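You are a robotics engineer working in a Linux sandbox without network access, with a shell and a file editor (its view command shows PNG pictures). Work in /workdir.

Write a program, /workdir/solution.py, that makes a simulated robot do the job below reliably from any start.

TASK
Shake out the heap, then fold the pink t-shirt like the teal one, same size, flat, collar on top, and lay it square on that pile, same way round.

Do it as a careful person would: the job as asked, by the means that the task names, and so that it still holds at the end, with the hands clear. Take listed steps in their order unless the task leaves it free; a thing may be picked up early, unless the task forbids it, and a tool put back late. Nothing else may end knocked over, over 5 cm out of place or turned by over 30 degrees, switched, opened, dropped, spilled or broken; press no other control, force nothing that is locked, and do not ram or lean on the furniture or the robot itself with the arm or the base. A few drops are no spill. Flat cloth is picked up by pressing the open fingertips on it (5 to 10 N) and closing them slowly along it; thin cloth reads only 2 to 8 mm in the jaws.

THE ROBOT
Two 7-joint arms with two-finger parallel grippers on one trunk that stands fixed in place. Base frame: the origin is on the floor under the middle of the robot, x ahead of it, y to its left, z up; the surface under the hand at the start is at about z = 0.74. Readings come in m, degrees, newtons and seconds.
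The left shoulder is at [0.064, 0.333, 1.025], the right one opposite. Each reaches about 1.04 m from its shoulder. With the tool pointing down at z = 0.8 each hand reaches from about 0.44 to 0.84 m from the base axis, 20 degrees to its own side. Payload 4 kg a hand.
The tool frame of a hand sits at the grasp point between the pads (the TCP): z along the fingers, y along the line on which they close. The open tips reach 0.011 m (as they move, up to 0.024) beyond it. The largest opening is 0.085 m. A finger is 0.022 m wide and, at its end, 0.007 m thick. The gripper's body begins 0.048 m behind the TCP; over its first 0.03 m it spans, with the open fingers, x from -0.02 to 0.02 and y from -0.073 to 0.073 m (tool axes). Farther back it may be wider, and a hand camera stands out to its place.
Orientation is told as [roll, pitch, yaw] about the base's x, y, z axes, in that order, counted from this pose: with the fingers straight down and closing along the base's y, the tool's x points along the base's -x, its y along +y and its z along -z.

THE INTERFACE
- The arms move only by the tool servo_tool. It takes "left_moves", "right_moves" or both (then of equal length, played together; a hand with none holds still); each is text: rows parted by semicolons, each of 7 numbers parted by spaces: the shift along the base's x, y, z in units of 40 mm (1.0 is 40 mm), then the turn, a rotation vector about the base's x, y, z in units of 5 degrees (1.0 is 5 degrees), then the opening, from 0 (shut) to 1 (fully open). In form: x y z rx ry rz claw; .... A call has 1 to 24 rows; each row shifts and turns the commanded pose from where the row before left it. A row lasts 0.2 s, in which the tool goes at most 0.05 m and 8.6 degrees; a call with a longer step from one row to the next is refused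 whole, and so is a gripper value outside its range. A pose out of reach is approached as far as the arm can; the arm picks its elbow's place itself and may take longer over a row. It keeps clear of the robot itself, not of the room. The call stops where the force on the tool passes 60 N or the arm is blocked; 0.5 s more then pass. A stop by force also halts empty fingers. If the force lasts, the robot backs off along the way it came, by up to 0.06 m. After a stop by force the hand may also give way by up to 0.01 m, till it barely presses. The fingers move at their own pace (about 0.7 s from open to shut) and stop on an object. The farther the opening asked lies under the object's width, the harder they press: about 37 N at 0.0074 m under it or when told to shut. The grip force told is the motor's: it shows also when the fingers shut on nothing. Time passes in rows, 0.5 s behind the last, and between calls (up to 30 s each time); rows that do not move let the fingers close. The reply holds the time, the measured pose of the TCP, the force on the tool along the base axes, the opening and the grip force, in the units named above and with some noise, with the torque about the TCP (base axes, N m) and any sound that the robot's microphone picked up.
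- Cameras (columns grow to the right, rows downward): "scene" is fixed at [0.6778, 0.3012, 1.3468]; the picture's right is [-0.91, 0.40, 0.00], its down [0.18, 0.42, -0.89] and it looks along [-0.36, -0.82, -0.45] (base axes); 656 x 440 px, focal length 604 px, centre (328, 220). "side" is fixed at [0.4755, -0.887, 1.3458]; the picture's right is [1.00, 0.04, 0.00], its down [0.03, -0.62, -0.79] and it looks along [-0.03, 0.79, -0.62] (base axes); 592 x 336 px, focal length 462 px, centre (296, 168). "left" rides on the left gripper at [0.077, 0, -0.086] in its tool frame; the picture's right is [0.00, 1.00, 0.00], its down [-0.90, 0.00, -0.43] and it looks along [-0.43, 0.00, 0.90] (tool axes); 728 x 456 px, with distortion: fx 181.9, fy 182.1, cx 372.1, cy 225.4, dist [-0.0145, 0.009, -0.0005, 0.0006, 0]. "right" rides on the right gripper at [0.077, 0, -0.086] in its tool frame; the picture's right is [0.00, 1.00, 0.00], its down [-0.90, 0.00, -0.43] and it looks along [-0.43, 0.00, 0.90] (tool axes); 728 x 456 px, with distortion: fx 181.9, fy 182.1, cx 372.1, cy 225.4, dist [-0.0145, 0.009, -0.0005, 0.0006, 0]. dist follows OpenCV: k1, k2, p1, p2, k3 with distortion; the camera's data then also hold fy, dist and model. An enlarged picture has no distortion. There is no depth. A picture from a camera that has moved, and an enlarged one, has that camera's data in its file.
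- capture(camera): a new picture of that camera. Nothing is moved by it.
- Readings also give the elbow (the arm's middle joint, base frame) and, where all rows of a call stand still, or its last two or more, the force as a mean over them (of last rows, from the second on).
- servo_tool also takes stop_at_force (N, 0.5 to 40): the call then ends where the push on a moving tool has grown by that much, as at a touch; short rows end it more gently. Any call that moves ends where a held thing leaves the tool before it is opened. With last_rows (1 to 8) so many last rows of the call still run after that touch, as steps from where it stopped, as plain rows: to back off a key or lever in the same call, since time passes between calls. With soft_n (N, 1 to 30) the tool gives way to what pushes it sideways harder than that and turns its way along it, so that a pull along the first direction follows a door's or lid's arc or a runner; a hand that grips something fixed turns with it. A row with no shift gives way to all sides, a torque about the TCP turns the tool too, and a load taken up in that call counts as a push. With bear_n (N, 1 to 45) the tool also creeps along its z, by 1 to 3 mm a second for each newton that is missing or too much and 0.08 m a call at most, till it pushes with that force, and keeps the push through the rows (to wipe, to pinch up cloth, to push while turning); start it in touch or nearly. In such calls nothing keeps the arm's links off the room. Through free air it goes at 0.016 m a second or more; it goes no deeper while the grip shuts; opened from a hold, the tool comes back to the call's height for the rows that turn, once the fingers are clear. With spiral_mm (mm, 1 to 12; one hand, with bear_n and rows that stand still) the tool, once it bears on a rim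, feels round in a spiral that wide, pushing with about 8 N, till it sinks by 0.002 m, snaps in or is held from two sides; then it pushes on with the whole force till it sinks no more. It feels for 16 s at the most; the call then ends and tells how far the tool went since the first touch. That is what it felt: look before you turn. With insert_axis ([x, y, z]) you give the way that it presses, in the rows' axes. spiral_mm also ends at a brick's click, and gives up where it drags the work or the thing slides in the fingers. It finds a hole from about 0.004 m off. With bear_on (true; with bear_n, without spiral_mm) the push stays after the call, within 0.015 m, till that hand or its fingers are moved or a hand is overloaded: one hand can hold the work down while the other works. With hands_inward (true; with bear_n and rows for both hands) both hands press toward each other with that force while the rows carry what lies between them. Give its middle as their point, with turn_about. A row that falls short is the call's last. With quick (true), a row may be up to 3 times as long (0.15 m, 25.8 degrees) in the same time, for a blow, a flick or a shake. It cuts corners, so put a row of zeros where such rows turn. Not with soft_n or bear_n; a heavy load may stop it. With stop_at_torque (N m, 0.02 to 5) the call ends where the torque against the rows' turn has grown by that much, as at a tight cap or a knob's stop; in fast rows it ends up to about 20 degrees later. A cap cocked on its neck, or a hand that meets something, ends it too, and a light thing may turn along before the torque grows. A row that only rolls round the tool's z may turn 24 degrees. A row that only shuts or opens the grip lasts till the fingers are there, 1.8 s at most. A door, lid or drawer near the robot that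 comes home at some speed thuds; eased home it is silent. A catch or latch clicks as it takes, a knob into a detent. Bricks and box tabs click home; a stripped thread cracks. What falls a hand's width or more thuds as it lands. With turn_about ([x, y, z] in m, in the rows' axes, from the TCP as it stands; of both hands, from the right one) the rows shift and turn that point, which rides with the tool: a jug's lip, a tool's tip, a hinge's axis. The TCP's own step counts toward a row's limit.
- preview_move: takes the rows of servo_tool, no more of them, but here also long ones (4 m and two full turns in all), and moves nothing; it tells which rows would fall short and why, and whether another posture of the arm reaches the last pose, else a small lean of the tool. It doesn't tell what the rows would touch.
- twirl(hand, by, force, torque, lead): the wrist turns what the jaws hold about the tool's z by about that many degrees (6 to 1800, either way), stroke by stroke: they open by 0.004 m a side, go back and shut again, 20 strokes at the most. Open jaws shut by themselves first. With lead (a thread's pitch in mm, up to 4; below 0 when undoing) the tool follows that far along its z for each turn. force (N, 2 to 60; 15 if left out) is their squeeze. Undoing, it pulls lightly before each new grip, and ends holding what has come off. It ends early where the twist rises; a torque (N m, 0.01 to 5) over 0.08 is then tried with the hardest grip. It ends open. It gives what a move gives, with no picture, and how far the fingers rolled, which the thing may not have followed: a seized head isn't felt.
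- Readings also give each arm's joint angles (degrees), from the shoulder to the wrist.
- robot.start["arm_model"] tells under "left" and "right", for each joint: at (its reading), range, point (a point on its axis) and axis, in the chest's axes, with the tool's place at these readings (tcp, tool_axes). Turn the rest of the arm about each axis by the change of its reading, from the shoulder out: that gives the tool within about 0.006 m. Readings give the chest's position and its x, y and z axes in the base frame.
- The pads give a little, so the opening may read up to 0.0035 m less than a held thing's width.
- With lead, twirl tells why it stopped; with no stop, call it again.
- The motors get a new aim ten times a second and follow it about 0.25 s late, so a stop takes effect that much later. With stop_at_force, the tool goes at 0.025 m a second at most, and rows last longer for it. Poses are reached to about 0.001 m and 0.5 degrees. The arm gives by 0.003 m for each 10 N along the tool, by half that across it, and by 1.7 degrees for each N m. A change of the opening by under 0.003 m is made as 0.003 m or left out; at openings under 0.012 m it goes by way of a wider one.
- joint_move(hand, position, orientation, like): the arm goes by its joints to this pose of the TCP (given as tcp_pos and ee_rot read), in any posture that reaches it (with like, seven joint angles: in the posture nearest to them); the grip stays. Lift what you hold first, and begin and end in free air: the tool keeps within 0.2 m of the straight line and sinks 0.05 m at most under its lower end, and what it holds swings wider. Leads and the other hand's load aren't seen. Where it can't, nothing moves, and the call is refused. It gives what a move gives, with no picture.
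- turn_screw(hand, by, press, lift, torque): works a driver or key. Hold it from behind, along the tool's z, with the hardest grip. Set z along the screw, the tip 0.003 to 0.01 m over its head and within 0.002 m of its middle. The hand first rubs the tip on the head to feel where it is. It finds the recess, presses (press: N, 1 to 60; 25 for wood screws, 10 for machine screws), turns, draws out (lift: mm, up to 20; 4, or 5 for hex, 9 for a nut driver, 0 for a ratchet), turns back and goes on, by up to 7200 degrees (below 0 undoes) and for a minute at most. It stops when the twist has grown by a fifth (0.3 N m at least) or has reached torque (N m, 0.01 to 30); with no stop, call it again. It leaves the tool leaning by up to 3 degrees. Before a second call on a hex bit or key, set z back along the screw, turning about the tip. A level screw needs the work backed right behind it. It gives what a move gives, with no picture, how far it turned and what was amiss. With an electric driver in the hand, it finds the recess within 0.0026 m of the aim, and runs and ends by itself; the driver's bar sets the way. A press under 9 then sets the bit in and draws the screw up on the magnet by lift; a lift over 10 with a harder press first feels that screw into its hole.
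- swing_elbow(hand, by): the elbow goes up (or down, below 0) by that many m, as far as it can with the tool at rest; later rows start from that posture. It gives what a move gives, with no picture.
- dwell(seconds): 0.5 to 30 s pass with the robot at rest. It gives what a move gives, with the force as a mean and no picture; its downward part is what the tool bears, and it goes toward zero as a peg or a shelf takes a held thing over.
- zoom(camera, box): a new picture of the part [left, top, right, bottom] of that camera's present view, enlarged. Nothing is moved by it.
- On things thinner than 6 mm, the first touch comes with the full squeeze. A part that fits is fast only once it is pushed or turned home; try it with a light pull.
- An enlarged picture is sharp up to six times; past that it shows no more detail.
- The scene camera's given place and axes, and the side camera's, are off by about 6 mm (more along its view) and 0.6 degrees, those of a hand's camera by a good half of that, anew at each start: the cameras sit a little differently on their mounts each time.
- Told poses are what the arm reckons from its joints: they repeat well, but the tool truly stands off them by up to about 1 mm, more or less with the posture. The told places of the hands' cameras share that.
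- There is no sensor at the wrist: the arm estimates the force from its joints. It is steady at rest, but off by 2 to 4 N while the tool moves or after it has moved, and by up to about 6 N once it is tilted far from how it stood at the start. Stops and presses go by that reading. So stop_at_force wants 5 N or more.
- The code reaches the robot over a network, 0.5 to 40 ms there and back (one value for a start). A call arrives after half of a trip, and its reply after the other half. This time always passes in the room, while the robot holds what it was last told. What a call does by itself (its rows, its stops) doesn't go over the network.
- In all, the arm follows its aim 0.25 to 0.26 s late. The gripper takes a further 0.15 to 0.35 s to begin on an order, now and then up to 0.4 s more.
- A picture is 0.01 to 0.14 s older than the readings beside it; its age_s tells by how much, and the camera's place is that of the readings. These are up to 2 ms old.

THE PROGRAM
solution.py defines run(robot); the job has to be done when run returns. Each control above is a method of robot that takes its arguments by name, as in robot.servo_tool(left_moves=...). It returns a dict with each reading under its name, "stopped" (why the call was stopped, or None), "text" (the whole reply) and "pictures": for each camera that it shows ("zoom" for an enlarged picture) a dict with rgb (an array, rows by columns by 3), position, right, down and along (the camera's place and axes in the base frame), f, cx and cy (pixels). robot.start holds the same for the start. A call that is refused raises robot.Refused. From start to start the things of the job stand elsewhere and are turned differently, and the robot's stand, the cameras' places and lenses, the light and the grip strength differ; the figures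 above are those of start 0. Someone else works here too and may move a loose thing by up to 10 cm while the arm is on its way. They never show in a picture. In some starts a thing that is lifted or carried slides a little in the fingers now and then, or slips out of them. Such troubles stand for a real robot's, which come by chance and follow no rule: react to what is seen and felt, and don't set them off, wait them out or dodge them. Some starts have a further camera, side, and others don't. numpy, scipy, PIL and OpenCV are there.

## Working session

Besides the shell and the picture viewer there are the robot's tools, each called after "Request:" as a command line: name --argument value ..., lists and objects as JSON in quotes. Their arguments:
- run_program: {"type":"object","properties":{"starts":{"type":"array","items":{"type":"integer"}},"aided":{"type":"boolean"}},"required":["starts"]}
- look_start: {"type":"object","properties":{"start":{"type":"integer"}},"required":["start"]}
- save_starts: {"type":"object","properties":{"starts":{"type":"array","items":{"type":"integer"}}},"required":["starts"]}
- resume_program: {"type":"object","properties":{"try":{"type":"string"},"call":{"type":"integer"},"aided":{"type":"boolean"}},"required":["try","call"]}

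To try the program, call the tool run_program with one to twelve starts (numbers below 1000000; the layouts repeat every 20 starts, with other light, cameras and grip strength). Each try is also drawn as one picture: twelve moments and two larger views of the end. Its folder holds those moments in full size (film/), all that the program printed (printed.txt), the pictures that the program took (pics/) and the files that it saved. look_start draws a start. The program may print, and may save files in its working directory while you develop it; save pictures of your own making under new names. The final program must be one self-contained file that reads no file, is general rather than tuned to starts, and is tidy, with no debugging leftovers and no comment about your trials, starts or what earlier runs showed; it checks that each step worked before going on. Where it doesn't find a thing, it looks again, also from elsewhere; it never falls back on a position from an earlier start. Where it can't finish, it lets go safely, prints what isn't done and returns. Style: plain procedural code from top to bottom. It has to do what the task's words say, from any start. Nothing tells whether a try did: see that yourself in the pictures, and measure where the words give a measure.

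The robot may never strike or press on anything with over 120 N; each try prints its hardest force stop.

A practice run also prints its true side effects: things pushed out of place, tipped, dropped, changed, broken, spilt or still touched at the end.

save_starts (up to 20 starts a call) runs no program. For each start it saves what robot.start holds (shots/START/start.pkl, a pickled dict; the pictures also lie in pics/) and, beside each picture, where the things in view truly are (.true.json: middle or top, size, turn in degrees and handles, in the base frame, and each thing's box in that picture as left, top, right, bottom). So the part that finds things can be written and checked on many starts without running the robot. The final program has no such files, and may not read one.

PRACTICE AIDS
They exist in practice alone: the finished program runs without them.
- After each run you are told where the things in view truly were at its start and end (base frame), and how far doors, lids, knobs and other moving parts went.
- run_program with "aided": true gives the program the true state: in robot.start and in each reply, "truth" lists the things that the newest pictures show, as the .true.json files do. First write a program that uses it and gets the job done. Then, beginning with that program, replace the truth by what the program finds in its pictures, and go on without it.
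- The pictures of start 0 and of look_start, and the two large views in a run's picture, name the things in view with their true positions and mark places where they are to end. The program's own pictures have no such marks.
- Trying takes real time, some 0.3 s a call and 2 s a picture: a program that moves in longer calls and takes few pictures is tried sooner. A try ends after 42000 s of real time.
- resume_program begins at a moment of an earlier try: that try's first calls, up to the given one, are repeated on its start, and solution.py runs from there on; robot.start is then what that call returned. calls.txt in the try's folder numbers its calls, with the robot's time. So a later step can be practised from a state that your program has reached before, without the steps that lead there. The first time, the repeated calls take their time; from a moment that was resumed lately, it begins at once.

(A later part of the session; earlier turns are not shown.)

```bash
cd /workdir; sed -n 450,860p dev/main.py
```

```text
    rims = cv2.findContours(seen["mask"].astype(np.uint8), cv2.RETR_EXTERNAL, cv2.CHAIN_APPROX_NONE)[0]
    columns, rows = max(rims, key=len)[::3, 0].T
    return GRID[rows, columns], seen["out"][rows, columns]


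def on_outline(seen, spots, out, slack):
    return np.exp(-(at(seen["depth"], spots) / slack) ** 2) * np.clip((at(seen["out"], spots) / out).real - 0.8, 0, 1) / 0.2


def match(seen, points, out, reach):
    """Lay a stretch of rim on the outline, within reach of where it is.

    Returns the share of it that then lies there, and the shift and turn: place = shift + turn * point.
    """
    centre, span = points.mean(), np.arange(-4, 5)
    place, turn = centre, 1
    for step in reach / np.array([4, 12, 36]):
        places = (place + step * (span[:, None] + 1j * span)).reshape(-1, 1, 1)
        turns = turn * np.exp(2j * step * span)[:, None]
        shares = on_outline(seen, places + turns * (points - centre), turns * out, max(step, 0.006)).mean(-1)
        i, j = np.unravel_index((shares - 0.3 * abs(places[..., 0] - centre)).argmax(), shares.shape)
        place, turn = places[i, 0, 0], turns[j, 0]
    return shares[i, j], place - turn * centre, turn


def read(view, mask):
    """A shirt's outline, the run of its knitted ribs, and its seams and edges."""
    seen = outline(mask)
    inner = seen["depth"] > 0.005
    light = np.log(view.sum(2) + 10)
    fine = (blur(light, 0.8) - blur(light * inner, 3) / (blur(inner, 3) + 1e-6)) * inner
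    across = slope(np.clip(fine, -0.02, 0.02)) ** 2 * inner
    ribs = -blur(across, 6) / (blur(abs(across), 6) + 1e-9)
    rise = slope(blur(light, 0.9))
    bend_x, bend_y = slope(rise.real), slope(rise.imag)
    ridge = bend_x.real - bend_y.imag + 2j * bend_x.imag
    dark = (bend_x.real + bend_y.imag + abs(ridge)) / 2 * (seen["depth"] > 0.006)
    crossing = np.clip((dark - 0.008) / 0.010, 0, 1) * ((unit(ridge) * unit(blur(ribs, 14)).conj()).real > 0.3)
    lines = []
    for run in np.exp(2j * np.pi * np.arange(12) / 12):
        line = np.maximum(dark > 0.025, crossing) * ((-unit(ridge) / run).real > 0.7)
        lines.append(blur(cv2.dilate(np.clip(2 * blur(line, 1.5), 0, 1), np.ones((7, 7))), 3))
    seen["view"] = view  #D
    return dict(seen, ribs=ribs, dark=dark, ridge=unit(ridge), lines=np.dstack(lines), spots=GRID[::16, ::16][mask[::16, ::16]])


def look_at_shirt(flat=True):
    """The shirt on the table. Of a heap, only what both hands see at the same place counts."""
    to_lookouts()
    follow_pile(0.006)
    view = plan_view("right", now["table"] + 0.005, is_pink, 2 if flat else 1)
    mask = patch(view, is_pink)
    if not flat:
        both = solid(mask & glance("left", now["table"] + 0.005, is_pink))
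        mask = both if both.sum() > mask.sum() / 3 else mask
    return read(view, mask)


def rectangle(mask):
    """Middle, direction of the long side, length and width of a patch."""
    spots = GRID[mask]
    corners = cv2.boxPoints(cv2.minAreaRect(np.c_[spots.real, spots.imag].astype(np.float32))) @ [1, 1j]
    short, long = sorted(np.diff(corners)[:2], key=abs)
    return corners.mean(), unit(long), abs(long), abs(short)


def find_pile():
    """Note the teal shirt's place, size and outline. Its axis points to the collar, the narrow end."""
    view = plan_view("left", now["top"] - 0.016, is_teal, 1)
    seen = outline(patch(view, is_teal))
    middle, axis, length, width = rectangle(seen["mask"])
    along = ((GRID[seen["mask"]] - middle) / axis).real
    axis *= -np.sign(along[abs(along) > length / 2 - 0.02].sum())
    points, out = rim_of(seen)
    now["pile"] = {"middle": middle, "axis": axis, "length": length, "width": width,
                   "rim": (points - middle) / axis, "out": out / axis}
    keep("pile", dict(seen, view=view)); log("  pile", middle, degrees(axis), length, width, truth("teal"))  #D


def follow_pile(least):
    """Note it if the pile is seen to have moved by more than least."""
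    pile = now["pile"]
    seen = outline(glance("left", now["top"] - 0.016, is_teal))
    share, shift, turn = match(seen, pile["middle"] + pile["axis"] * pile["rim"], pile["axis"] * pile["out"], 0.12)
    middle = shift + turn * pile["middle"]
    log("  follow pile", share, middle - pile["middle"], degrees(turn), truth("teal").get("centre"), truth("teal").get("yaw"))  #D
    if share > 0.45 and abs(middle - pile["middle"]) + 0.15 * abs(turn - 1) > least:
        pile.update(middle=middle, axis=turn * pile["axis"])


def free_y(up_to=1.0):
    """The y at which the free table ends beside the pile, for places with x up to that."""
    rim = now["pile"]["middle"] + now["pile"]["axis"] * now["pile"]["rim"]
    return float(np.clip(rim.imag[rim.real < up_to].min(initial=0) - 0.03, -0.34, -0.20))


def hanging_length(hand):
    """How far the shirt hangs down from the right hand, as this hand's camera sees it."""
    camera = picture(hand)
    log("   pic", sorted(os.listdir("pics"))[-1], "hang", {k: v for k, v in truth().items() if k in ("own_corners", "neck", "lies_open")})  #D
    top = here("right")
    side = xyz(1j * unit(complex(*(top - camera["position"])[:2])), 0)
    across, drop = np.meshgrid(np.arange(-0.25, 0.25, 0.004), np.arange(0, top[2] - now["table"], 0.004))
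    mask = solid(is_pink(colours(camera, top + across[..., None] * side - drop[..., None] * [0, 0, 1])))
    return drop[mask].max() if mask.sum() > 50 else 0.35


# ---------------------------------------------------------------- telling how the shirt lies

def dots(corners, gap=0.02):
    """Points along one side of the shirt, and the way outward at each."""
    points, out = [], []
    for a, b in zip(corners, corners[1:]):
        count = max(1, round(abs(b - a) / gap))
        points += list(a + (b - a) * (np.arange(count) + 0.5) / count)
        out += [1j * unit(b - a)] * count
    return np.array(points), np.array(out)


def both_sides(points):
    return np.r_[points, np.conj(points)]


def drawing(half):
    corners = np.r_[half, np.conj(half)[::-1]] + SHEET
    mask = np.zeros((NX, NY), np.uint8)
    cv2.fillPoly(mask, [np.round(np.c_[corners.imag - Y0, corners.real - X0] / RES).astype(np.int32)], 1)
    return depth_in(mask)


WHOLE = drawing(OUTLINE)
LOOSE = drawing([HEM, 0.3 + 0.247j, 0.3 + 0.33j, 0.55 + 0.38j, 0.68 + 0.33j, COLLAR, NAPE])
BODY = GRID[::16, ::16][drawing([HEM, ARMPIT, SHOULDER, NECK, COLLAR, NAPE])[::16, ::16] > 0.005] - SHEET
RIM, RIM_OUT = map(both_sides, dots(OUTLINE))
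STITCH = both_sides(dots([0.015 + 0j, 0.015 + 0.24j])[0])


def mirror(spots, crease):
    """Mirror in a crease: a point on it and the way from it to where the cloth lies."""
    return crease[0] - crease[1] ** 2 * np.conj(spots - crease[0])


def beside(spots, crease):
    return ((spots - crease[0]) / crease[1]).real


def laid(points, directions, origin, axis, crease):
    """Where points of the shirt, and directions at them, lie when it is folded once."""
    spots = origin + axis * points
    over = beside(spots, crease) < 0
    return (np.where(over, mirror(spots, crease), spots),
            np.where(over, -crease[1] ** 2 * np.conj(axis * directions), axis * directions))


def line_at(seen, spots, run):
    return at(seen["lines"], spots, np.round(np.angle(run * run) / (2 * np.pi) * 12).astype(int) % 12)


def likeness(seen, origin, axis, hidden, crease, slack):
    """How well shirts that are folded once, with some cloth hidden in the crease, match the view."""
    origin, axis, hidden = origin[:, None], axis[:, None], hidden[:, None]
    fold = (crease[0] - hidden * crease[1], crease[1])
    spots = laid(BODY, 1, origin, axis, fold)[0]
    spilt = np.clip(-at(seen["depth"], spots) / 0.025 - 0.2, 0, 1) * (beside(spots, crease) > 0)
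    ribs, covered = unit(at(seen["ribs"], seen["spots"])), -1
    for spots, run in ((seen["spots"], axis), (mirror(seen["spots"], fold), fold[1] ** 2 * np.conj(axis))):
        points = (spots - origin) / axis + SHEET
        alike = np.clip((ribs / run ** 2).real - 0.6, 0, 1) / 0.4
        covered = np.maximum(covered, np.where(at(WHOLE, points) > -0.01, alike, np.clip(at(LOOSE, points) / 0.03, -1, 0)))
    spots, out = laid(RIM, RIM_OUT, origin, axis, fold)
    inner = 0.7 * line_at(seen, spots, 1j * out) * (at(seen["depth"], spots) > 0.02)
    rim = np.maximum(on_outline(seen, spots, out, slack), inner) * (beside(spots, crease) > 0.02)
    hem = line_at(seen, *laid(STITCH, 1j, origin, axis, fold))
    return (0.032 ** 2 * (5 * covered.sum(1) - 12 * spilt.sum(1))
            + 0.012 * (rim.sum(1) + hem.sum(1)) - 3 * hidden[:, 0])


def fit_shirt(seen, crease):
    """The best place for a shirt that is folded once, about where the hands laid it down."""
    spots = GRID[seen["mask"]]
    ends = []
    for half in np.array_split(spots[np.argsort((spots / crease[1]).imag)], 2):
        ends.append(half[np.argsort(beside(half, crease))[:len(half) // 25]].mean())
    inward = unit(1j * (ends[0] - ends[1]))
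    inward = unit(inward + crease[1]) if (inward / crease[1]).real > 0.97 else crease[1]
    crease = (np.mean(ends) - 0.008 * inward, inward)
    ribs = unit(seen["ribs"][seen["depth"] > 0.015][::20])
    runs = np.exp(1j * np.radians(np.arange(0, 180, 3)))
    main = runs[((ribs[:, None] / runs ** 2).real > 0.9).sum(0).argmax()]
    shifts = np.arange(-0.27, 0.28, 0.03)
    shifts = (shifts[:, None] + 1j * shifts).ravel()
    moves = np.array(list(np.ndindex(3, 3, 3, 3))) - 1
    best = {"score": -9}
    for run in main * np.exp(1j * np.radians([-7, 0, 7, 173, 180, 187])):
        origins = seen["spots"].mean() + shifts - 0.35 * run
        scores = likeness(seen, origins, np.full(len(shifts), run), np.full(len(shifts), 0.015), crease, 0.025)
        for _ in range(2):
            origin, axis, hidden = origins[scores.argmax()], run, 0.015
            scores[abs(origins - origin) < 0.09] = -9
            for step in (0.016, 0.016, 0.008, 0.008, 0.004, 0.004, 0.002):
                axes = axis * np.exp(3j * step * moves[:, 2])
                tries = (origin + 0.35 * (axis - axes) + step * (moves[:, 0] + 1j * moves[:, 1]),
                         axes, np.clip(hidden + step * moves[:, 3], 0, 0.07))
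                score = likeness(seen, *tries, crease, 0.015)
                origin, axis, hidden = (t[score.argmax()] for t in tries)
            if score.max() > best["score"]:
                best = {"score": score.max(), "origin": origin, "axis": axis, "crease": crease,
                        "fold": (crease[0] - hidden * inward, inward)}
    if beside(best["origin"] + 0.35 * best["axis"], best["fold"]) < 0:
        best["origin"], best["axis"] = mirror(best["origin"], best["fold"]), -inward ** 2 * np.conj(best["axis"])
    return best


def on_table(fit, points, directions=1):
    return laid(points, directions, fit["origin"], fit["axis"], fit["fold"])


def sided(points, side):
    return np.real(points) + 1j * side * np.imag(points)


def top_edge(out):
    """The point of the shoulder line that lies this far out from the middle."""
    return np.interp(out, np.imag([NECK, SHOULDER, SLEEVE]), np.real([NECK, SHOULDER, SLEEVE])) + 1j * out


def just_inside(seen, spot, inset):
    for _ in range(3):
        spot = spot + at(seen["out"], spot) * (at(seen["depth"], spot) - inset)
    return complex(spot)


def free_hold(seen, fit, hand, point, inward):
    """Where a hand pinches this point of the rim, and how doubtful it is that nothing else lies there."""
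    spot, run = on_table(fit, point + 0.016 * inward)
    holds_ = just_inside(seen, spot, 0.014) - unit(outward(hand, spot)) * np.arange(0, 0.035, 0.005)
    hold = next((s for s in holds_ if reaches(hand, s) and at(seen["depth"], s) > 0.008), None)
    if hold is None:
        return spot, 9
    other = (mirror(fit["origin"] + fit["axis"] * point, fit["fold"]) - fit["origin"]) / fit["axis"]
    if abs(other - point) < 0.14:
        return hold, 0.5 + abs(hold - spot) / 0.06
    return hold, (abs(hold - spot) / 0.03 + 4 * (at(WHOLE, other + SHEET) > -0.02) + 0.7 * (at(LOOSE, other + SHEET) > 0)
                  + ((at(seen["ribs"], just_inside(seen, spot, 0.035)) / run ** 2).real < 0.3))


def rim_holds(seen, fit, hand, side, choices):
    """For choices of rim point, way inward and drawback: the doubt, the place and the point that is held."""
    found = []
    for point, inward, drawback in choices:
        point, inward = sided(point, side), sided(inward, side)
        spot, doubt = free_hold(seen, fit, hand, point, inward)
        found.append((doubt + drawback, spot, point + 0.016 * inward))
    return found


def hem_holds(seen, fit, side):
    return rim_holds(seen, fit, "left", side, [(HEM, 1 - 1j, 0), (0.19j, 1, 0.4), (0.14j, 1, 0.8)])


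def shoulder_holds(seen, fit, side):
    choices = [(top_edge(out), -1, drawback) for out, drawback in ((0.185, 0), (0.14, 0.3), (0.24, 0.3), (0.30, 0.6))]
    return rim_holds(seen, fit, "right", side, choices + [(SLEEVE, -0.6 - 1.2j, 0.7)])


def side_holds(seen, fit):
    """The best two places to lift the shirt by one side: the hem in the left hand, the shoulder in the right."""
    best, least = None, 3.4
    for side in (1, -1):
        for hem in hem_holds(seen, fit, side):
            for top in shoulder_holds(seen, fit, side):
                if hem[0] + top[0] < least and (hem[1] - top[1]).imag > 0.22:
                    best, least = (hem[1:], top[1:]), hem[0] + top[0]
    log("  side holds", least, best)  #D
    return best


def open_side(fit):
    return 1 if (1j * fit["axis"] / fit["fold"][1]).real > 0 else -1


def find_collar(seen, origin, axis):
    """The share of the collar's rim that shows near where it is guessed, and the shirt's place as that tells it."""
    points, out = map(both_sides, dots([top_edge(0.125), NECK, COLLAR, 0.66 + 0.04j, NAPE], 0.006))
    share, shift, turn = match(seen, origin + axis * points, axis * out, 0.045)
    return share, shift + turn * origin, turn * axis


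def neckline(seen, origin, axis):
    """How plainly both halves of the front neckline's deep seam show on a shirt that lies so, from 0 to 1."""
    across, depths, best = np.arange(-0.058, 0.059, 0.004), np.arange(0.06, 0.125, RES)[:, None], 0
    for bend in (9, 12, 15):
        for aside in np.arange(-0.02, 0.021, 0.004):
            spots = origin + axis * (NAPE - depths + bend * across ** 2 + 1j * (across + aside))
            normal = axis * unit(1 - 2j * bend * across)
            seam = np.clip(at(seen["dark"], spots) / 0.008, 0, 1) * ((at(seen["ridge"], spots) / normal ** 2).real > 0.75)
            halves = np.split(cv2.dilate(seam, np.ones((4, 1))), 2, axis=1)
            best = max(best, np.minimum(*(half.mean(1) for half in halves)).max())
    return float(best)


def fold_holds(seen, fit):
    """The ends of the first fold's line, if the shirt lies flat and front up with its collar to the right."""
    side, half = open_side(fit), now["pile"]["width"] / 2
    share, origin, axis = find_collar(seen, fit["origin"], fit["axis"])
    points, out = dots([-0.05j, HEM], 0.01)
    hem = on_outline(seen, *on_table(fit, sided(points, side), sided(out, side)), 0.02).mean()
    front = neckline(seen, origin, axis)
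    log("  flat: collar", share, "hem", hem, "front", front, "score", fit["score"])  #D
    if fit["score"] < 1.5 or share < 0.45 or hem < 0.55 or front < 0.75 or fit["axis"].imag > -0.8:
        return None
    pair = []
    for hand, origin, axis, point, inward in (("left", fit["origin"], fit["axis"], 1j * (half + 0.012), 1),
                                              ("right", origin, axis, top_edge(half + 0.006), -1)):
        point = sided(point, side)
        line = origin + axis * (point + inward * np.arange(-0.03, 0.03, 0.001))
        inside = at(seen["depth"], line) > 0
        spot = line[inside.argmax()] + 0.014 * inward * axis
        if inside[0] or not inside[-6] or not reaches(hand, spot):
            log("  no fold hold", hand, spot, inside[0], inside[-6])  #D
            return None
        pair.append((spot, point + 0.014 * inward))
    return pair


def best_tip(seen, avoid):
    """A corner of the shirt that sticks out, is smooth, and was not held last."""
    spots = rim_of(seen)[0]
    bulk = blur(seen["mask"], 14)
    smooth = abs(blur(seen["ribs"] * seen["mask"], 14)) / (bulk + 1e-6)
    worth = at(0.4 * smooth - 3 * bulk, spots) + 1.5 * abs(spots - seen["spots"].mean())
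    for spot, weight in avoid:
        worth -= weight * np.exp(-(abs(spots - spot) / 0.15) ** 2)
    for tip in spots[np.argsort(-worth)]:
        spot, inward = tip_hold(seen["mask"], tip)
        if reaches("right", spot):
            return spot, inward
    raise Trouble("the shirt is out of reach")


def tip_hold(mask, tip):
    spots = GRID[mask]
    inward = unit(spots[abs(spots - tip) < 0.06].mean() - tip)
    return tip + 0.02 * inward, inward


def heading_along(hand, spot, direction):
    """The heading along this direction, or against it, that comes easiest to the hand."""
    easy = degrees(outward(hand, spot))
    return easy + np.clip((degrees(direction) - easy + 90) % 180 - 90, -55, 55)


# ---------------------------------------------------------------- shaking out

def aloft(hand, spot, height, tilt=None):
    return way(xyz(spot, now["table"] + height), degrees(outward(hand, spot)), tilt, 0)


def hang_up(spot, inward, surface=None):
    """Pinch the shirt there with the right hand, lift it, shake it, and tell how long it hangs."""
    watch = {"left": [way([0.52, -0.04, now["table"] + 0.44], -62, 75)]}
    high, height = 0.54 - 0.52j, 0.86
    if surface is None:
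        move(watch, 0.12, tag="watch")
        pinch({"right": (spot, heading_along("right", spot, inward), inward)}, over=0.1)
        move({"right": [aloft("right", (spot + high) / 2, 0.3), aloft("right", high, height, 55)]}, 0.135, tag="hang")
    else:
        move({"left": [way([0.3, 0.5, now["table"] + 0.44])]}, 0.12, tag="aside")
        pinch({"right": (spot, heading_along("right", spot, inward), inward)}, surface=surface, over=0.1)
        move({"right": [aloft("right", spot - 0.05j, 0.3, 30), aloft("right", (spot + high) / 2, 0.55, 55)]}, 0.1, tag="off")
        move({"right": [aloft("right", high, height, 55)]}, 0.135, tag="hang")
        to_lookout("left")
        move(watch, 0.12, tag="watch")
    swing = 0.06 * unit(outward("right", high))
    move({"right": [aloft("right", high - swing + k * swing, height - 0.04 * abs(k - 1)) for k in (-1, 1, -1, 1, 1)]}, 0.145, tag="shake")
    check_hold(["right"])
    return hanging_length("left")


def lay_bundle(length):
    """Lay the hanging shirt down in a row, and tell where it was held."""
    start = 0.5 + 1j * (free_y() - 0.14)
    end = start - 1j * length
    move({"right": [aloft("right", start, length + 0.01, 30)]}, 0.12, tag="bundle")
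    move({"right": [aloft("right", end, 0.06, 10)]}, 0.12, tag="bundle")
    let_go({"right": -1j}, 0.9)
    return end


def stretch(span, longest):
    """Part the hands till the cloth between them is just taut."""
    while True:
        along = (here("left") - here("right")) / span
        pull = (np.array(now["right_ft_force"]) - now["left_ft_force"]) @ along / 2
        log("  span", span, "pull", pull)  #D
        if pull > 2.8 or span + 0.01 > longest:
            return span - np.clip((pull - 3) * 0.008, 0, 0.04)
        more = min(0.03, longest - span)
        move({"right": [way(here("right") - more * along)]}, tag="stretch")
        span += more


def abreast(x, y, span, height, heading, tilt):
    """Waypoints for both hands, the left one at x, y and the right one span to the right of it."""
    return [way([x, y, now["table"] + height], heading, tilt, 0), way([x, y - span, now["table"] + height], heading, tilt / 2, 0)]


def together(*pairs):
    return dict(zip(HANDS, zip(*pairs)))
```

```bash
cd /workdir; sed -n 860,1280p dev/main.py
```

```text
def spread_by_ends(length):
    """Take the lowest corner with the left hand, stretch the shirt and lay it away from the robot."""
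    y = free_y() - 0.02
    foot = 0.46 + 1j * (y - 0.09)
    move({"right": [aloft("right", foot, length, 60), aloft("right", foot + 0.07 - 0.2j, length - 0.22, 30)],
          "left": [way([0.5, -0.03, now["table"] + 0.36], -55, 55), way(xyz(foot - 0.04 + 0.12j, now["table"] + 0.25), -62, 28, 0, 0.8)]}, 0.09, tag="drag")
    mask = glance("left", now["table"] + 0.004, is_pink)
    if not mask.any():
        raise Trouble("the low end is not in view")
    spots = GRID[mask]
    lead = (spots / unit(-0.3 + 1j)).real
    spot, inward = tip_hold(mask, spots[lead > lead.max() - 0.006].mean())
    log("  tip", spot, inward)  #D
    if abs(spot - foot) > 0.2 or not reaches("left", spot):
        raise Trouble("the low end did not come down on the table")
    pinch({"left": (spot, heading_along("left", spot, inward), inward)}, 0.5, over=0.02)
    span = length - 0.125
    move(together([way([0.42, y, now["table"] + 0.3], -62, 25), way([0.48, y - span + 0.12, now["table"] + 0.56], -50, 30)],
                  abreast(0.36, y, span, 0.6, -68, 55)), 0.11, tag="spread")
    check_hold(HANDS)
    span = stretch(span, min(length + 0.03, 0.8))
    left = min(0.665, farthest_x("left", y, 0.01, REACH) - 0.03) + 1j * y
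    rights = left - 1j * span * np.exp(-1j * np.radians(np.arange(40)))
    right = next((spot for spot in rights if reaches("right", spot + 0.025)), rights[-1])
    move(together(abreast(0.25, y, span, 0.52, -72, 50), abreast(0.25, y, span, 0.47, -72, 50),
                  [aloft("left", left, 0.025, 30), aloft("right", right, 0.025, 30)]), 0.08, tag="lay")
    check_hold(HANDS)
    let_go({h: 1 for h in HANDS})
    return left, unit(1j * (left - right))


def lay_by_side(pair, folding):
    """Lift the shirt by two points of one side, swing it out and lay it down, turned over, toward the robot."""
    (a, point_a), (b, point_b) = pair
    line = unit(b - a)
    headings = [degrees(line) if folding else heading_along(h, spot, line) for h, spot in zip(HANDS, (a, b))]
    a, b = pinch({"left": (a, headings[0], line), "right": (b, headings[1], -line)}, 0.45 if folding else 0.55).values()
    span = abs(b - a) - (0 if folding else 0.025)
    rim = (both_sides([HEM, SHOULDER, COLLAR]) - point_a) / unit(point_b - point_a)
    y = free_y() + max(rim.real.min(), -0.1)
    if folding:
        y = min(y, free_y(0.46) - 0.065)
    move(together([way(xyz(s, now["table"] + 0.12)) for s in (a, a + span * line)], abreast(0.40, y, span, 0.62, -75, 55)), 0.11, tag="lift")
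    check_hold(HANDS)
    far = min(0.785 if folding else 0.72, farthest_x("left", y, 0.48, 0.99), farthest_x("right", y - span, 0.48, 0.99))
    if folding:
        x = far - 0.39
        down = [abreast(x + 0.06, y, span, 0.05, -85, 5), abreast(x + 0.03, y, span, 0.026, -85, 5)]
    else:
        span = stretch(span, max(abs(b - a), abs(point_b - point_a)) + 0.02)
        x, down = 0.255, []
    move(together(abreast(0.31, y, span, 0.62, -70, 58)), 0.13, tag="back")
    move(together(abreast(0.55, y, span, 0.56, -60, 60), abreast(far, y, span, 0.48, -55, 60),
                  abreast(far - 0.15, y, span, 0.30, -65, 35), *down, abreast(x, y, span, 0.02, -85, 5)), 0.13, tag="swing")
    check_hold(HANDS)
    let_go({h: -1 for h in HANDS})
    return x + 1j * y, 1 + 0j


def hold_on_pile():
    """A place near the collar's end where the shirt covers the pile, if it does."""
    to_lookouts()
    follow_pile(0.006)
    inside = np.minimum(depth_in(glance("left", now["top"] + 0.006, is_pink)), on_pile(GRID) - 0.015)
    spots = GRID[inside > 0.022]
    if len(spots):
        local = (spots - now["pile"]["middle"]) / now["pile"]["axis"]
        return spots[(local.real - abs(local.imag)).argmax()]
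    return None


def open_further(crease, avoid):
    """One step toward a flat shirt. Returns the new crease and places to avoid, or the holds for the first fold."""
    spot = None if crease else hold_on_pile()
    if spot is not None:
        late(7500)  #D
        length = hang_up(spot, -now["pile"]["axis"], now["top"] + 0.004)
    else:
        now["crease"] = crease  #D
        seen = look_at_shirt(flat=bool(crease))
        fit = fit_shirt(seen, crease) if crease else {"score": 0}
        log("  fit", fit)  #D
        doubt = 9
        if fit["score"] > 0.95:
            pair = fold_holds(seen, fit)
            if pair:
                keep("fold_side", seen, fit, [p[0] for p in pair])  #D
                return crease, [], pair
            pair = side_holds(seen, fit)
            if pair and now["turns"] < 4:
                keep("side", seen, fit, [p[0] for p in pair]); late(8800)  #D
                now["turns"] += 1
                return lay_by_side(pair, False), [], None
            doubt, spot, _ = min(shoulder_holds(seen, fit, 1) + shoulder_holds(seen, fit, -1), key=lambda hold: hold[0])
            inward = -at(seen["out"], spot)
        if doubt > 2.2:
            spot, inward = best_tip(seen, avoid)
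        keep("tip" if doubt > 2.2 else "shoulder", seen, fit if crease else None, [spot]); late(7800)  #D
        length = hang_up(spot, inward)
    now["turns"] = 0
    log("  length", length)  #D
    if length < 0.58:
        return None, [(lay_bundle(length), 2.0)], None
    crease = spread_by_ends(length)
    return crease, [(complex(*here(h)[:2]), 0.5) for h in HANDS], None


def put_down():
    """Lower whatever is held to the table beside the pile, let go, and draw the hands back."""
    full = [h for h in HANDS if now["aim"][h][6] == 0 and holds(h)]
    spots = {"left": 0.44 + 1j * (free_y() - 0.08), "right": 0.52 + 1j * (free_y() - 0.45)}
    steps = [{h: [way(grip=0.8)]} for h in HANDS if h not in full]
    steps += [{h: [way(here(h) + [0, 0.2 * k, max(now["table"] + 0.3 - here(h)[2], 0)])]}
              for h, k in (("right", -1), ("left", 1)) if h not in full]
    if full:
        steps += [{h: [way(here(h) + [0, 0, 0.1 * (here(h)[2] < now["table"] + 0.25)]), aloft(h, spots[h], 0.3, 30)] for h in full},
                  {h: [aloft(h, spots[h], 0.08, 15)] for h in full},
                  {h: [way(grip=0.9)] for h in full}]
        steps += [{h: [aloft(h, spots[h], 0.3)]} for h in full[::-1]]
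    for ways in steps:
        try:
            move(ways, 0.1, tag="put down")
        except Trouble as trouble:
            print("While letting go:", trouble)


# ---------------------------------------------------------------- folding

def near_edge(seen, guess):
    """The straight edge that lies near the guessed crease: its two ends and the way inward from it."""
    spots = (GRID[seen["mask"]] - guess[0]) / guess[1]
    spots = spots[abs(spots.real) < 0.07]
    if len(spots) < 1000 or np.ptp(spots.imag) < 0.2:
        raise Trouble("the folded edge is not where it was laid")
    low, high = np.percentile(spots.imag, [1, 99])
    columns = np.arange(low + 0.03, high - 0.03, 0.01)
    front = np.array([spots.real[abs(spots.imag - y) < 0.004].min(initial=0.07) for y in columns])
    off = abs(front - np.polyval(np.polyfit(columns, front, 1), columns))
    slant, shift = np.polyfit(columns[off <= np.percentile(off, 70)], front[off <= np.percentile(off, 70)], 1)
    inward = unit(1 - 1j * slant)
    local = (spots - shift) / inward
    strip = local.imag[abs(local.real - INSET) < 0.003]
    return [guess[0] + guess[1] * (shift + inward * 1j * v) for v in (strip.max(), strip.min())], guess[1] * inward


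def edge_to_collar(seen, left, right, inward):
    """How far the middle of the collar lies from the first fold; None where that fold is amiss."""
    half, axis = now["pile"]["width"] / 2, unit(right - left)
    share, origin, axis = find_collar(seen, right + half * inward - top_edge(half - INSET).real * axis, axis)
    gap = beside(origin + axis * NAPE, (right, inward))
    log("  first fold: collar", share, gap, degrees(axis / (right - left)), "length", abs(left - right), "true", beside(complex(*truth().get("neck", [0, 0])[:2]), (right, inward)))  #D
    return gap if share > 0.4 and abs(gap - half) < 0.028 and abs(abs(left - right) - top_edge(gap - INSET).real) < 0.04 else None


def follow_hem(hem):
    """Note where the lower layer has slid to: place = shift + turn * place before."""
    seen = outline(glance("left", now["table"] + 0.005, is_pink))
    share, more, twist = match(seen, hem["shift"] + hem["turn"] * hem["rim"], hem["turn"] * hem["out"], 0.07)
    if share < 0.5:
        raise Trouble("the hem is lost from view")
    hem.update(shift=more + twist * hem["shift"], turn=twist * hem["turn"])
    log("  slid", share, hem["shift"] + (hem["turn"] - 1) * hem["left"], degrees(hem["turn"])); keep("hover", dict(seen, view=now["glance"]), None, list((hem["shift"] + hem["turn"] * hem["rim"])[::4]) + [hem["shift"] + hem["turn"] * hem["left"]])  #D


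def carry_sleeve(corner, inward):
    """Bring the far sleeve over as well, swinging it round the shoulder that already lies on the hem."""
    seen = look_at_shirt()
    rim = rim_of(seen)[0]
    spot, into = tip_hold(seen["mask"], rim[(rim / (inward * np.exp(-1j * np.radians(88)))).real.argmax()])
    keep("sleeve", seen, None, [corner, spot]); snap("scene", "sleeve")  #D
    spot = pinch({"right": (spot, heading_along("right", spot, into), into)}, 0.45)["right"]
    span, turn = abs(spot - corner), np.angle(inward * np.exp(-1j * np.radians(13)) / (spot - corner))
    log("  NOTE sleeve span", span, "turn", np.degrees(turn))  #D
    ways = []
    for share, height in ((0.08, 0.1), (0.3, 0.17), (0.6, 0.18), (0.85, 0.12), (1, 0.025)):
        place = corner + unit(spot - corner) * np.exp(1j * turn * share) * np.sqrt(span ** 2 - height ** 2)
        ways.append(way(xyz(place, now["table"] + height), degrees(outward("right", place)), 0, 0))
    move({"right": ways[:3]}, 0.07, tag="sleeve"); snap("scene", "sleeve mid")  #D
    move({"right": ways[3:]}, 0.07, tag="sleeve")
    snap("scene", "sleeve over")  #D
    check_hold(["right"])
    let_go({"right": 0.5 * inward})


def fold_in_half(left, right, inward):
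    """Carry the shoulder over to the hem, following the hem as it slides. Returns the hem's corner and the way inward."""
    along = unit(left - right)
    points, out = rim_of(outline(glance("left", now["table"] + 0.005, is_pink)))
    local = (points - left) / inward
    far_corner = (local.imag > -0.17) & (local.real > 0.12)
    hem = {"rim": points[far_corner], "out": out[far_corner], "shift": 0, "turn": 1}
    hem["left"] = left  #D
    start = pinch({"right": (right + 0.02 * along + 0.016 * inward, degrees(inward), along)}, 0.45)["right"]
    snap("right", "end held")  #D
    end = left + (OVERLAP - 0.013 - beside(start, (right, along))) * along + 0.016 * inward
    heading = now["aim"]["right"][3]

    def on_arc(share, aside, height):
        spot = start + (end - start) * share + aside * inward
        return way(xyz(hem["shift"] + hem["turn"] * spot, now["table"] + height), heading + degrees(hem["turn"]), 0)

    for stage in (((0.05, 0.01, 0.11), (0.25, 0.05, 0.20), (0.5, 0.09, 0.24), (0.7, 0.09, 0.24), (0.88, 0.05, 0.21)),
                  ((0.96, 0.02, 0.12), (1, 0, 0.05)), ((1, 0, 0.02),)):
        move({"right": [on_arc(*point) for point in stage]}, 0.07, tag="carry")
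        follow_hem(hem)
        snap("scene", "carry")  #D
        now["off"] = (complex(*here("right")[:2]) - hem["shift"]) / hem["turn"] - end; log("  off", now["off"])  #D
    check_hold(["right"])
    let_go({"right": along}, 0.5)
    tip = complex(*here("right")[:2]) - 0.01 * along
    carry_sleeve(tip, hem["turn"] * inward)
    keep("flat", look_at_shirt())  #D
    to_lookouts()
    follow_hem(hem)
    return hem["shift"] + hem["turn"] * left, hem["turn"] * inward


def hold_edge(centre, direction, span, height, leans, tilts):
    """Waypoints for both hands on a level edge, the left one ahead in that direction."""
    return [way(xyz(centre + k * span / 2 * direction, height), degrees(direction), tilt, lean)
            for k, tilt, lean in zip((1, -1), tilts, leans)]


def high_pose():
    """Leans and tilts of the hands high over the pile, where the left one must stay under the shelf."""
    return (-45, 20), (np.interp(now["pile"]["middle"].real, [0.46, 0.58], [20, 58]), 16)


def lift_package(hem, inward):
    """Lift the half-folded shirt by its folded edge. Returns the span, and how far its middle lies behind the hands'."""
    seen = look_at_shirt()
    (left, right), inward = near_edge(seen, (hem, inward))
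    along = unit(left - right)
    lower = beside(hem, (right, along))
    length = COLLAR.real - lower - 0.004
    spots = [right + (lower - 0.022) * along + 0.014 * inward, right + 0.022 * along + 0.014 * inward]
    keep("lift", seen, None, [hem, left, right, *spots]); log("  package: lower", lower, "upper", abs(left - right), "length", length, "hem off", beside(hem, (right, inward)))  #D
    snap("scene", "half done"); late(0)  #D
    if abs(length - now["pile"]["length"] - 0.01) > 0.025:
        raise Trouble("the half fold is in the wrong place")
    heading = degrees(along)
    spots = list(pinch({"left": (spots[0], heading - 12, inward), "right": (spots[1], heading, inward)}, 0.6).values())
    span, centre = abs(spots[0] - spots[1]) + 0.003, np.mean(spots)
    pile, table = now["pile"], now["table"]
    high = table + SLEEVE.imag + pile["width"] / 2 + 0.07
    move(together(hold_edge(centre + 0.05 * inward, along, span, table + 0.15, (0, 0), (-10, 0)),
                  hold_edge(centre + 0.08 * inward, along, span, high, (-30, -30), (-35, 0)),
                  hold_edge(centre + 0.02 * inward, along, span, high - 0.03, (-30, -30), (-35, 0)),
                  hold_edge(centre + 0.09 * inward, along, span, high, (-30, -30), (-35, 0))), 0.1, tag="lift")
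    snaps("lifted")  #D
    move(together(hold_edge((centre + pile["middle"]) / 2 + 0.04, unit(along + pile["axis"]), span, high, (-50, -10), (20, 22))), 0.08, tag="turn")
    check_hold(HANDS)
    follow_pile(0.025)
    return span, 0.031 + span / 2 - length / 2


def lay_on_pile(span, trim):
    """Lay the hanging shirt on the pile in a zigzag: first its loose side, then the front over that."""
    pile, top = now["pile"], now["top"]
    axis, width = pile["axis"], pile["width"]
    across, middle = 1j * axis, pile["middle"] + axis * trim["along"]
    fold, held = trim["loose"] - width / 2, trim["held"] + width / 2
    front = held - fold
    loose = SLEEVE.imag - width / 2
    log("  lay", trim)  #D

    def hold(out, height, leans, tilts):
        return hold_edge(middle + across * out, axis, span, top + height, leans, tilts)

    move(together(hold(fold + loose, front + loose + 0.005, *high_pose()),
                  hold(fold + loose, front + loose, *high_pose())), 0.06, tag="over pile")
    snaps("over pile")  #D
    move(together(hold(fold, front + 0.005, (-30, 15), (30, 0)), hold(fold, front, (-30, 15), (30, 0))), tag="flap")
    snaps("flap")  #D
    move(together(hold(held - 0.016, 0.028, (-25, -12), (0, -3))), tag="panel")
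    check_hold(HANDS)
    grips = [complex(*here(h)[:2]) for h in HANDS]
    let_go({h: across for h in HANDS}, 0.45)
    move({"right": [way([0.38, -0.3, top + 0.32], 0, 0, 0)]}, 0.1, tag="home")
    return grips


def inspect():
    """Judge the shirt on the pile. Returns its faults, and how far its edges lie beyond the pile's."""
    to_lookouts()
    follow_pile(0.01)
    view = plan_view("left", now["top"] + 0.006, is_pink)
    seen = read(view, patch(view, is_pink))
    keep("result", seen); snaps("result")  #D
    return judge(seen)


def extents(spots):
    """At the collar's end, at the other end, at the side that was held and at the loose side."""
    return np.array([spots.real.max(), -spots.real.min(), spots.imag.max(), -spots.imag.min()])


def judge(seen):
    pile = now["pile"]
    middle, axis = pile["middle"], pile["axis"]
    rim = rim_of(seen)[0]
    beyond = extents((rim - middle) / axis) - extents(pile["rim"])
    _, shift, turn = match(seen, middle + axis * pile["rim"], axis * pile["out"], 0.04)
    middle, axis = shift + turn * middle, turn * axis
    model = np.c_[pile["rim"].real, pile["rim"].imag].astype(np.float32)
    out = np.array([-cv2.pointPolygonTest(model, (p.real, p.imag), True) for p in ((rim - middle) / axis).tolist()])
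    share, origin, collar_axis = find_collar(seen, middle + axis * (pile["length"] / 2 - COLLAR.real), axis)
    aside = ((origin + collar_axis * NAPE - middle) / axis).imag
    front = neckline(seen, origin, collar_axis)
    chest = (seen["depth"] > 0.02) & (((GRID - origin) / collar_axis).real < NAPE.real - 0.11)
    creased = (seen["dark"][chest] > 0.025).mean() if chest.any() else 1
    faults = {"it is not square on the pile": abs(beyond).max() > 0.019,
              "it is too wide or narrow": abs(beyond[2:].sum()) > 0.022,
              "it is too long or short": abs(beyond[:2].sum()) > 0.022,
              "a part sticks out or is missing": out.max() > 0.02 or out.min() < -0.035,
              "the collar is not on top in the middle": share < 0.4 or front < 0.7 or abs(aside) > 0.024,
              "it is creased": creased > 0.012}
    log("  result", beyond, "out", out.max(), out.min(), "turn", degrees(turn), "collar", share, aside, front, "creased", creased, [f for f in faults if faults[f]], truth("teal"))  #D
    return [fault for fault, found in faults.items() if found], beyond


def lift_again(grips):
    """Take the shirt off the pile by the edge that was held last."""
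    axis = now["pile"]["axis"]
    inward = -1j * axis
    spots = list(pinch({h: (s + 0.01 * inward, degrees(axis), inward) for h, s in zip(HANDS, grips)}, 0.5, now["top"] + 0.002).values())
    span, centre = abs(spots[0] - spots[1]) + 0.003, np.mean(spots)
    move(together(hold_edge(centre + 0.2 * inward, axis, span, now["top"] + 0.27, (-30, 15), (30, 0)),
                  hold_edge(centre + 0.1 * inward, axis, span, now["top"] + 0.53, *high_pose())), 0.08, tag="lift again")
    check_hold(HANDS)
    return span


def fold_and_lay(left, right, inward, gap):
    """From the first fold on. Returns what is wrong with the result."""
    span, along = lift_package(*fold_in_half(left, right, inward))
    wider = np.clip(gap - now["pile"]["width"] / 2, -0.005, 0.005)
    trim = {"along": along, "held": wider, "loose": -wider}
    grips = lay_on_pile(span, trim)
    faults, beyond = inspect()
    if faults and set(faults) <= {"it is not square on the pile", "it is too wide or narrow"}:
        late(0)  #D
        trim = {name: trim[name] + np.clip(fix, -0.03, 0.03) * 0.8
                for name, fix in zip(trim, (beyond[1] / 2 - beyond[0] / 2, -beyond[2], beyond[3]))}
        lay_on_pile(lift_again(grips), trim)
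        faults, _ = inspect()
    return faults


# ---------------------------------------------------------------- the job

def prepare():
    """Find the pile, and feel how high its top and the table are."""
    to_lookouts()
    find_pile()
    clear = -depth_in(glance("right", now["table"], is_pink))
    spot = max(0.42 - 1j * np.arange(0.6, 0.95, 0.05), key=lambda s: min(at(clear, s), 0.25))
    now["table"] = feel_height("right", spot, now["table"])
    now["top"] = feel_height("left", now["pile"]["middle"] - 0.05, now["table"] + 0.04)
    to_lookouts()
    find_pile()
    now["ready"] = True


def resumed(robot):  #D
    now.update(robot.start, robot=robot, table=0.74, top=0.778, ready=True, turns=0, t0=time.time(), last=time.time(), kept=0, id=17)  #D
    log(sorted(robot.start)); now.update(robot.dwell(seconds=0.5)); now["sim"] = now["time"]  #D
    now["shoulder"] = {"left": np.array([0.064, 0.333, 1.025]), "right": np.array([0.062, -0.335, 1.025])}  #D
    now["aim"] = {h: np.array([*LOOK[h][0], 0, 5, 0, 1.0]) for h in HANDS}  #D
    find_pile()  #D
    seen = look_at_shirt()  #D
    (left, right), inward = near_edge(seen, (0.385 - 0.24j, 1 + 0j))  #D
    keep("half", seen, None, [left, right])  #D
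    gap = edge_to_collar(seen, left, right, inward)  #D
    print(fold_and_lay(left, right, inward, gap))  #D
def run(robot):
    began = time.time()
    now.clear()
    if robot.start.get("time", 99) > 50:  #D
        try: return resumed(robot)  #D
        except Exception: print(traceback.format_exc()[-600:]); return log(traceback.format_exc())  #D
    now.update(robot.start, robot=robot, table=0.74, top=0.78, ready=False, turns=0)
    now.update(t0=time.time(), last=time.time(), sim=now["time"], kept=0, id=int(os.path.basename(os.getcwd()).split("start")[-1].split("_")[0]))  #D
    chest = np.array(now["chest position"]), np.array(now["chest axes"])
    now["shoulder"] = {h: chest[0] + np.array(now["arm_model"][h]["point"][1]) @ chest[1] for h in HANDS}
    now["aim"] = {h: np.array([0, 0, 0, 0, 0, 0, 1.0]) for h in HANDS}
    for hand in HANDS:
        resume(hand)
    faults, crease, avoid, lays = ["the shirt is not folded"], None, [], 0
    for _ in range(60):
        try:
            if not now["ready"]:
                prepare()
            crease, avoid, pair = open_further(crease, avoid)
            faults = ["the shirt is not folded"]
            if pair:
                late(9500)  #D
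                crease = lay_by_side(pair, True)
                seen = look_at_shirt()
                (left, right), inward = near_edge(seen, crease)
                keep("half", seen, None, [left, right])  #D
                gap = edge_to_collar(seen, left, right, inward)
                if gap is not None:
                    crease, lays = None, lays + 1
                    faults = fold_and_lay(left, right, inward, gap)
                    print("On the pile:", "; ".join(faults) or "folded neatly")
                    if not faults or lays >= 5 or time.time() - began > LAST_START:
                        break
        except Trouble as trouble:
            print("Looking again, because", trouble)
            log("TROUBLE", trouble)  #D
            crease, avoid = None, []
            if "pile" in now:
                put_down()
        except Exception:  #D
            print(traceback.format_exc()[-400:]); log(traceback.format_exc())  #D
            break  #D
        if time.time() - began > LAST_STEP:
            break
    print("Not done: " + "; ".join(faults) if faults else "Done.")
```

```bash
cd /workdir; cat dev/j.sh dev/sheet.py dev/pp.py dev/brief.sh; wc -l dev/mock.py; ls runs/009_start2; tail -30 runs/009_start2/printed.txt
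```

```text
#!/bin/bash
# summary of the newest run
cd /workdir; r=${1:-$(ls -d runs/* | tail -1)}; echo $r; date
grep "slid\|  off\|package\|TROUBLE\|SHORT\|REFUSED\|Error\|result\|again\|lay {\|NOTE" $r/log.txt | grep -v "^   pic\|kept" | cut -c1-260
grep "kept" $r/log.txt | tail -1 | cut -c1-420
python3 - "$r" <<'PY'
import sys,glob; sys.path.insert(0,'/workdir/dev')
import draw,util,cv2,numpy as np
r=sys.argv[1]; ims=[]; big=[]
for f in sorted(glob.glob(r+'/v*.png')):
    tag=f.split('/v')[-1][3:-4]
    if tag in('pile','half'): continue
    v,fit,spots,tr,cr=draw.kept(f)
    if tag=='hover': ims.append(draw.draw(v,fit,spots,tag,tr,(0.2,0.9,-0.86,-0.1)))
    else: big.append(cv2.resize(draw.draw(v,fit,spots,tag,tr,(0.26,0.9,-0.3,0.34) if tag=='result' else (0.26,0.9,-0.74,-0.1)),(600,600),interpolation=cv2.INTER_CUBIC))
sc=[util.label(cv2.imread(p[0])[...,::-1].copy(),p[1]) for p in util.pics(r) if 'scene' in p[0]]
rows=[util.tile(x,n,w) for x,n,w in((ims,6,300),(sc,5,360),(big,3,600)) if x]
util.save('/workdir/view/a.png',np.vstack(rows))
PY
import sys,glob; sys.path.insert(0,'/workdir/dev')
import draw,util,cv2,numpy as np
# usage: sheet.py N W tags(comma) box runs...
n,w,tags=int(sys.argv[1]),int(sys.argv[2]),sys.argv[3].split(',')
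ims=[]
for r in sys.argv[4:]:
    for f in sorted(glob.glob(r+'/v*.png')):
        tag=f.split('/v')[-1][:-4]
        if tags!=['all'] and not any(tag[3:]==s for s in tags) or tag[3:]=='pile': continue
        v,fit,spots,tr,cr=draw.kept(f)
        box=(0.2,0.86,-0.42,0.34) if 'result' in tag else (0.2,0.86,-0.86,-0.1) if tag[3:] in('hover','lift') else (0.12,0.86,-1.15,-0.1)
        im=draw.draw(v,fit,spots,'',tr,box); im=cv2.resize(im,(w,int(im.shape[0]*w/im.shape[1])),interpolation=cv2.INTER_AREA)
        cv2.putText(im,r.split('start')[-1]+' '+tag+(f" {fit['score']:.2f}" if fit else ''),(3,im.shape[0]-6),0,0.5,(255,255,0),1); ims.append(im)
util.save('/workdir/view/a.png',util.tile(ims,n))
import sys,glob; sys.path.insert(0,'/workdir/dev')
import util,cv2,numpy as np
# usage: pp.py N W run nums...
n,w,run=int(sys.argv[1]),int(sys.argv[2]),sys.argv[3]
ims=[]
for k in sys.argv[4:]:
    for f in sorted(glob.glob(f'{run}/pics/{int(k):03d}_*.png')):
        im=cv2.imread(f)[...,::-1].copy(); ims.append(util.label(im,f.split('/')[-1]))
util.save('/workdir/view/a.png',util.tile(ims,n,w))
grep -v "^ *pic" $1/log.txt | grep "^\[\|  [lr]:\|SHORT\|TROUBLE" | sed 's/F\[.*q\[/q[/; s/real.*(/(/; s/\(0\.[0-9][0-9]\)[0-9]*/\1/g; s/\(1\.[0-9][0-9]\)[0-9]*/\1/g; s/,//g' | tr -s ' ' | tr '\n' ' ' | sed 's/ \[\([a-z ]*[a-z]\) /\n[\1 /g'
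184 dev/mock.py
calls.txt
film
film.png
log.txt
pics
printed.txt
solution.py
v01_pile.pkl
v01_pile.png
v02_pile.pkl
v02_pile.png
v03_tip.pkl
v03_tip.png
v04_tip.pkl
v04_tip.png
v05_tip.pkl
v05_tip.png
v06_tip.pkl
v06_tip.png
v07_side.pkl
v07_side.png
v08_fold_side.pkl
v08_fold_side.png
v09_half.pkl
v09_half.png
v10_pile.pkl
v10_pile.png
v11_lift.pkl
v11_lift.png
v12_result.pkl
v12_result.png
v13_result.pkl
v13_result.png
v14_end.pkl
v14_end.png
result [-0.03   0.036  0.015 -0.002]
result [-0.008  0.043 -0.003 -0.002]
Traceback (most recent call last):
  File "solution.py", line 968, in run
    late(9500)  #D
    ~~~~^^^^^^
  File "solution.py", line 46, in late
    if time.time() - now["t0"] > limit: raise TimeoutError("late")  #D
                                        ^^^^^^^^^^^^^^^^^^^^^^^^^^
TimeoutError: late
```

```bash
cd /workdir; for k in 0 1 2 3 4 5 6 7 8 9 10 11; do echo "== $k: $(ls runs/009_start$k | grep '^v.*png' | sed 's/^v[0-9]*_//; s/.png//' | tr '\n' ' ')"; grep "collar_left\|  result\|package\|first fold\|TROUBLE" runs/009_start$k/log.txt | grep -v "^   pic\|kept" | cut -c1-200; done; python3 dev/sheet.py 6 300 fold_side,half,lift,result runs/009_start2 runs/009_start4 runs/009_start8 runs/009_start10
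```

```text
== 0: pile pile tip tip side tip side fold_side half end 
TROUBLE a hand fell short
    crease, overlap = fold_in_half(crease, collar_left)
== 1: pile pile heap tip side tip side fold_side half end 
TROUBLE a hand fell short
    crease, overlap = fold_in_half(crease, collar_left)
== 2: pile pile tip tip tip tip side fold_side half pile lift result result end 
  package 0.349 0.243 collar left False
  result [-0.03   0.036  0.015 -0.002] (np.complex128(0.5265821069478989-0.08573803305625916j), np.complex128(0.9119214415935468+0.4103648186149493j), np.float64(0.3946796506873205), np.float64(0.3045
  result [-0.008  0.043 -0.003 -0.002] (np.complex128(0.5351670980453491-0.09572318196296692j), np.complex128(0.9352050485369096+0.3541066466281982j), np.float64(0.4158666018596865), np.float64(0.2955
== 3: pile pile heap tip tip tip side 
TROUBLE stopped in row 7 (left hand): the held thing left the tool; the commanded pose is now the measured one
TROUBLE a hand fell short
== 4: pile pile tip tip tip tip side fold_side half pile lift result result end 
  package 0.341 0.249 collar left False
  result [-0.04   0.055  0.01  -0.007] (np.complex128(0.4524892568588257-0.07090064790099859j), np.complex128(0.9537799099880124+0.3005060453605157j), np.float64(0.39658952595832514), np.float64(0.312
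  result [-0.011  0.032  0.    -0.005] (np.complex128(0.47925886139273643-0.06708580255508423j), np.complex128(0.9643261532344051+0.26471696240142994j), np.float64(0.3925753486817738), np.float64(0.30
== 5: pile pile heap tip side end 
TROUBLE the cloth is not in the fingers
== 6: pile pile tip end 
== 7: pile pile heap tip tip tip end 
== 8: pile pile tip tip tip tip tip side fold_side half pile lift result result result 
TROUBLE the cloth is not in the fingers
TROUBLE the cloth is not in the fingers
  package 0.343 0.249 collar left False
  result [-0.022 -0.002 -0.002  0.004] (np.complex128(0.47984564304351807-0.05647885613143444j), np.complex128(0.9981310262663664+0.06111018244835455j), np.float64(0.3584717096096667), np.float64(0.30
  result [-0.01  -0.007  0.017  0.01 ] (np.complex128(0.4895460605621338-0.04661872796714306j), np.complex128(0.9988313978979396+0.04833051383797587j), np.float64(0.3700187532254526), np.float64(0.329
  result [-0.015  0.09  -0.007  0.001] (np.complex128(0.4380250573158264-0.06220094859600067j), np.complex128(0.996327700411213+0.08562192119449359j), np.float64(0.4686008961590578), np.float64(0.2911
== 9: pile pile heap 
== 10: pile pile tip side side tip side side fold_side half pile lift result result result 
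  package 0.37 0.265 collar left False
  result [-0.03   0.041  0.013 -0.015] (np.complex128(0.5145702958106995+0.022820651531219482j), np.complex128(0.9972859839062995+0.07362517435551455j), np.float64(0.3872681693527744), np.float64(0.30
  result [-0.002  0.02  -0.007  0.005] (np.complex128(0.5396649837493896-0.0009010881185531616j), np.complex128(0.9942070445737211+0.10748187063419169j), np.float64(0.40305691758176154), np.float64(0.
  result [ 0.002  0.014  0.008 -0.003] (np.complex128(0.5465649366378784+0.01230970025062561j), np.complex128(0.9924035415903703+0.12302524388918061j), np.float64(0.40832891873398414), np.float64(0.30
== 11: pile pile heap 
```

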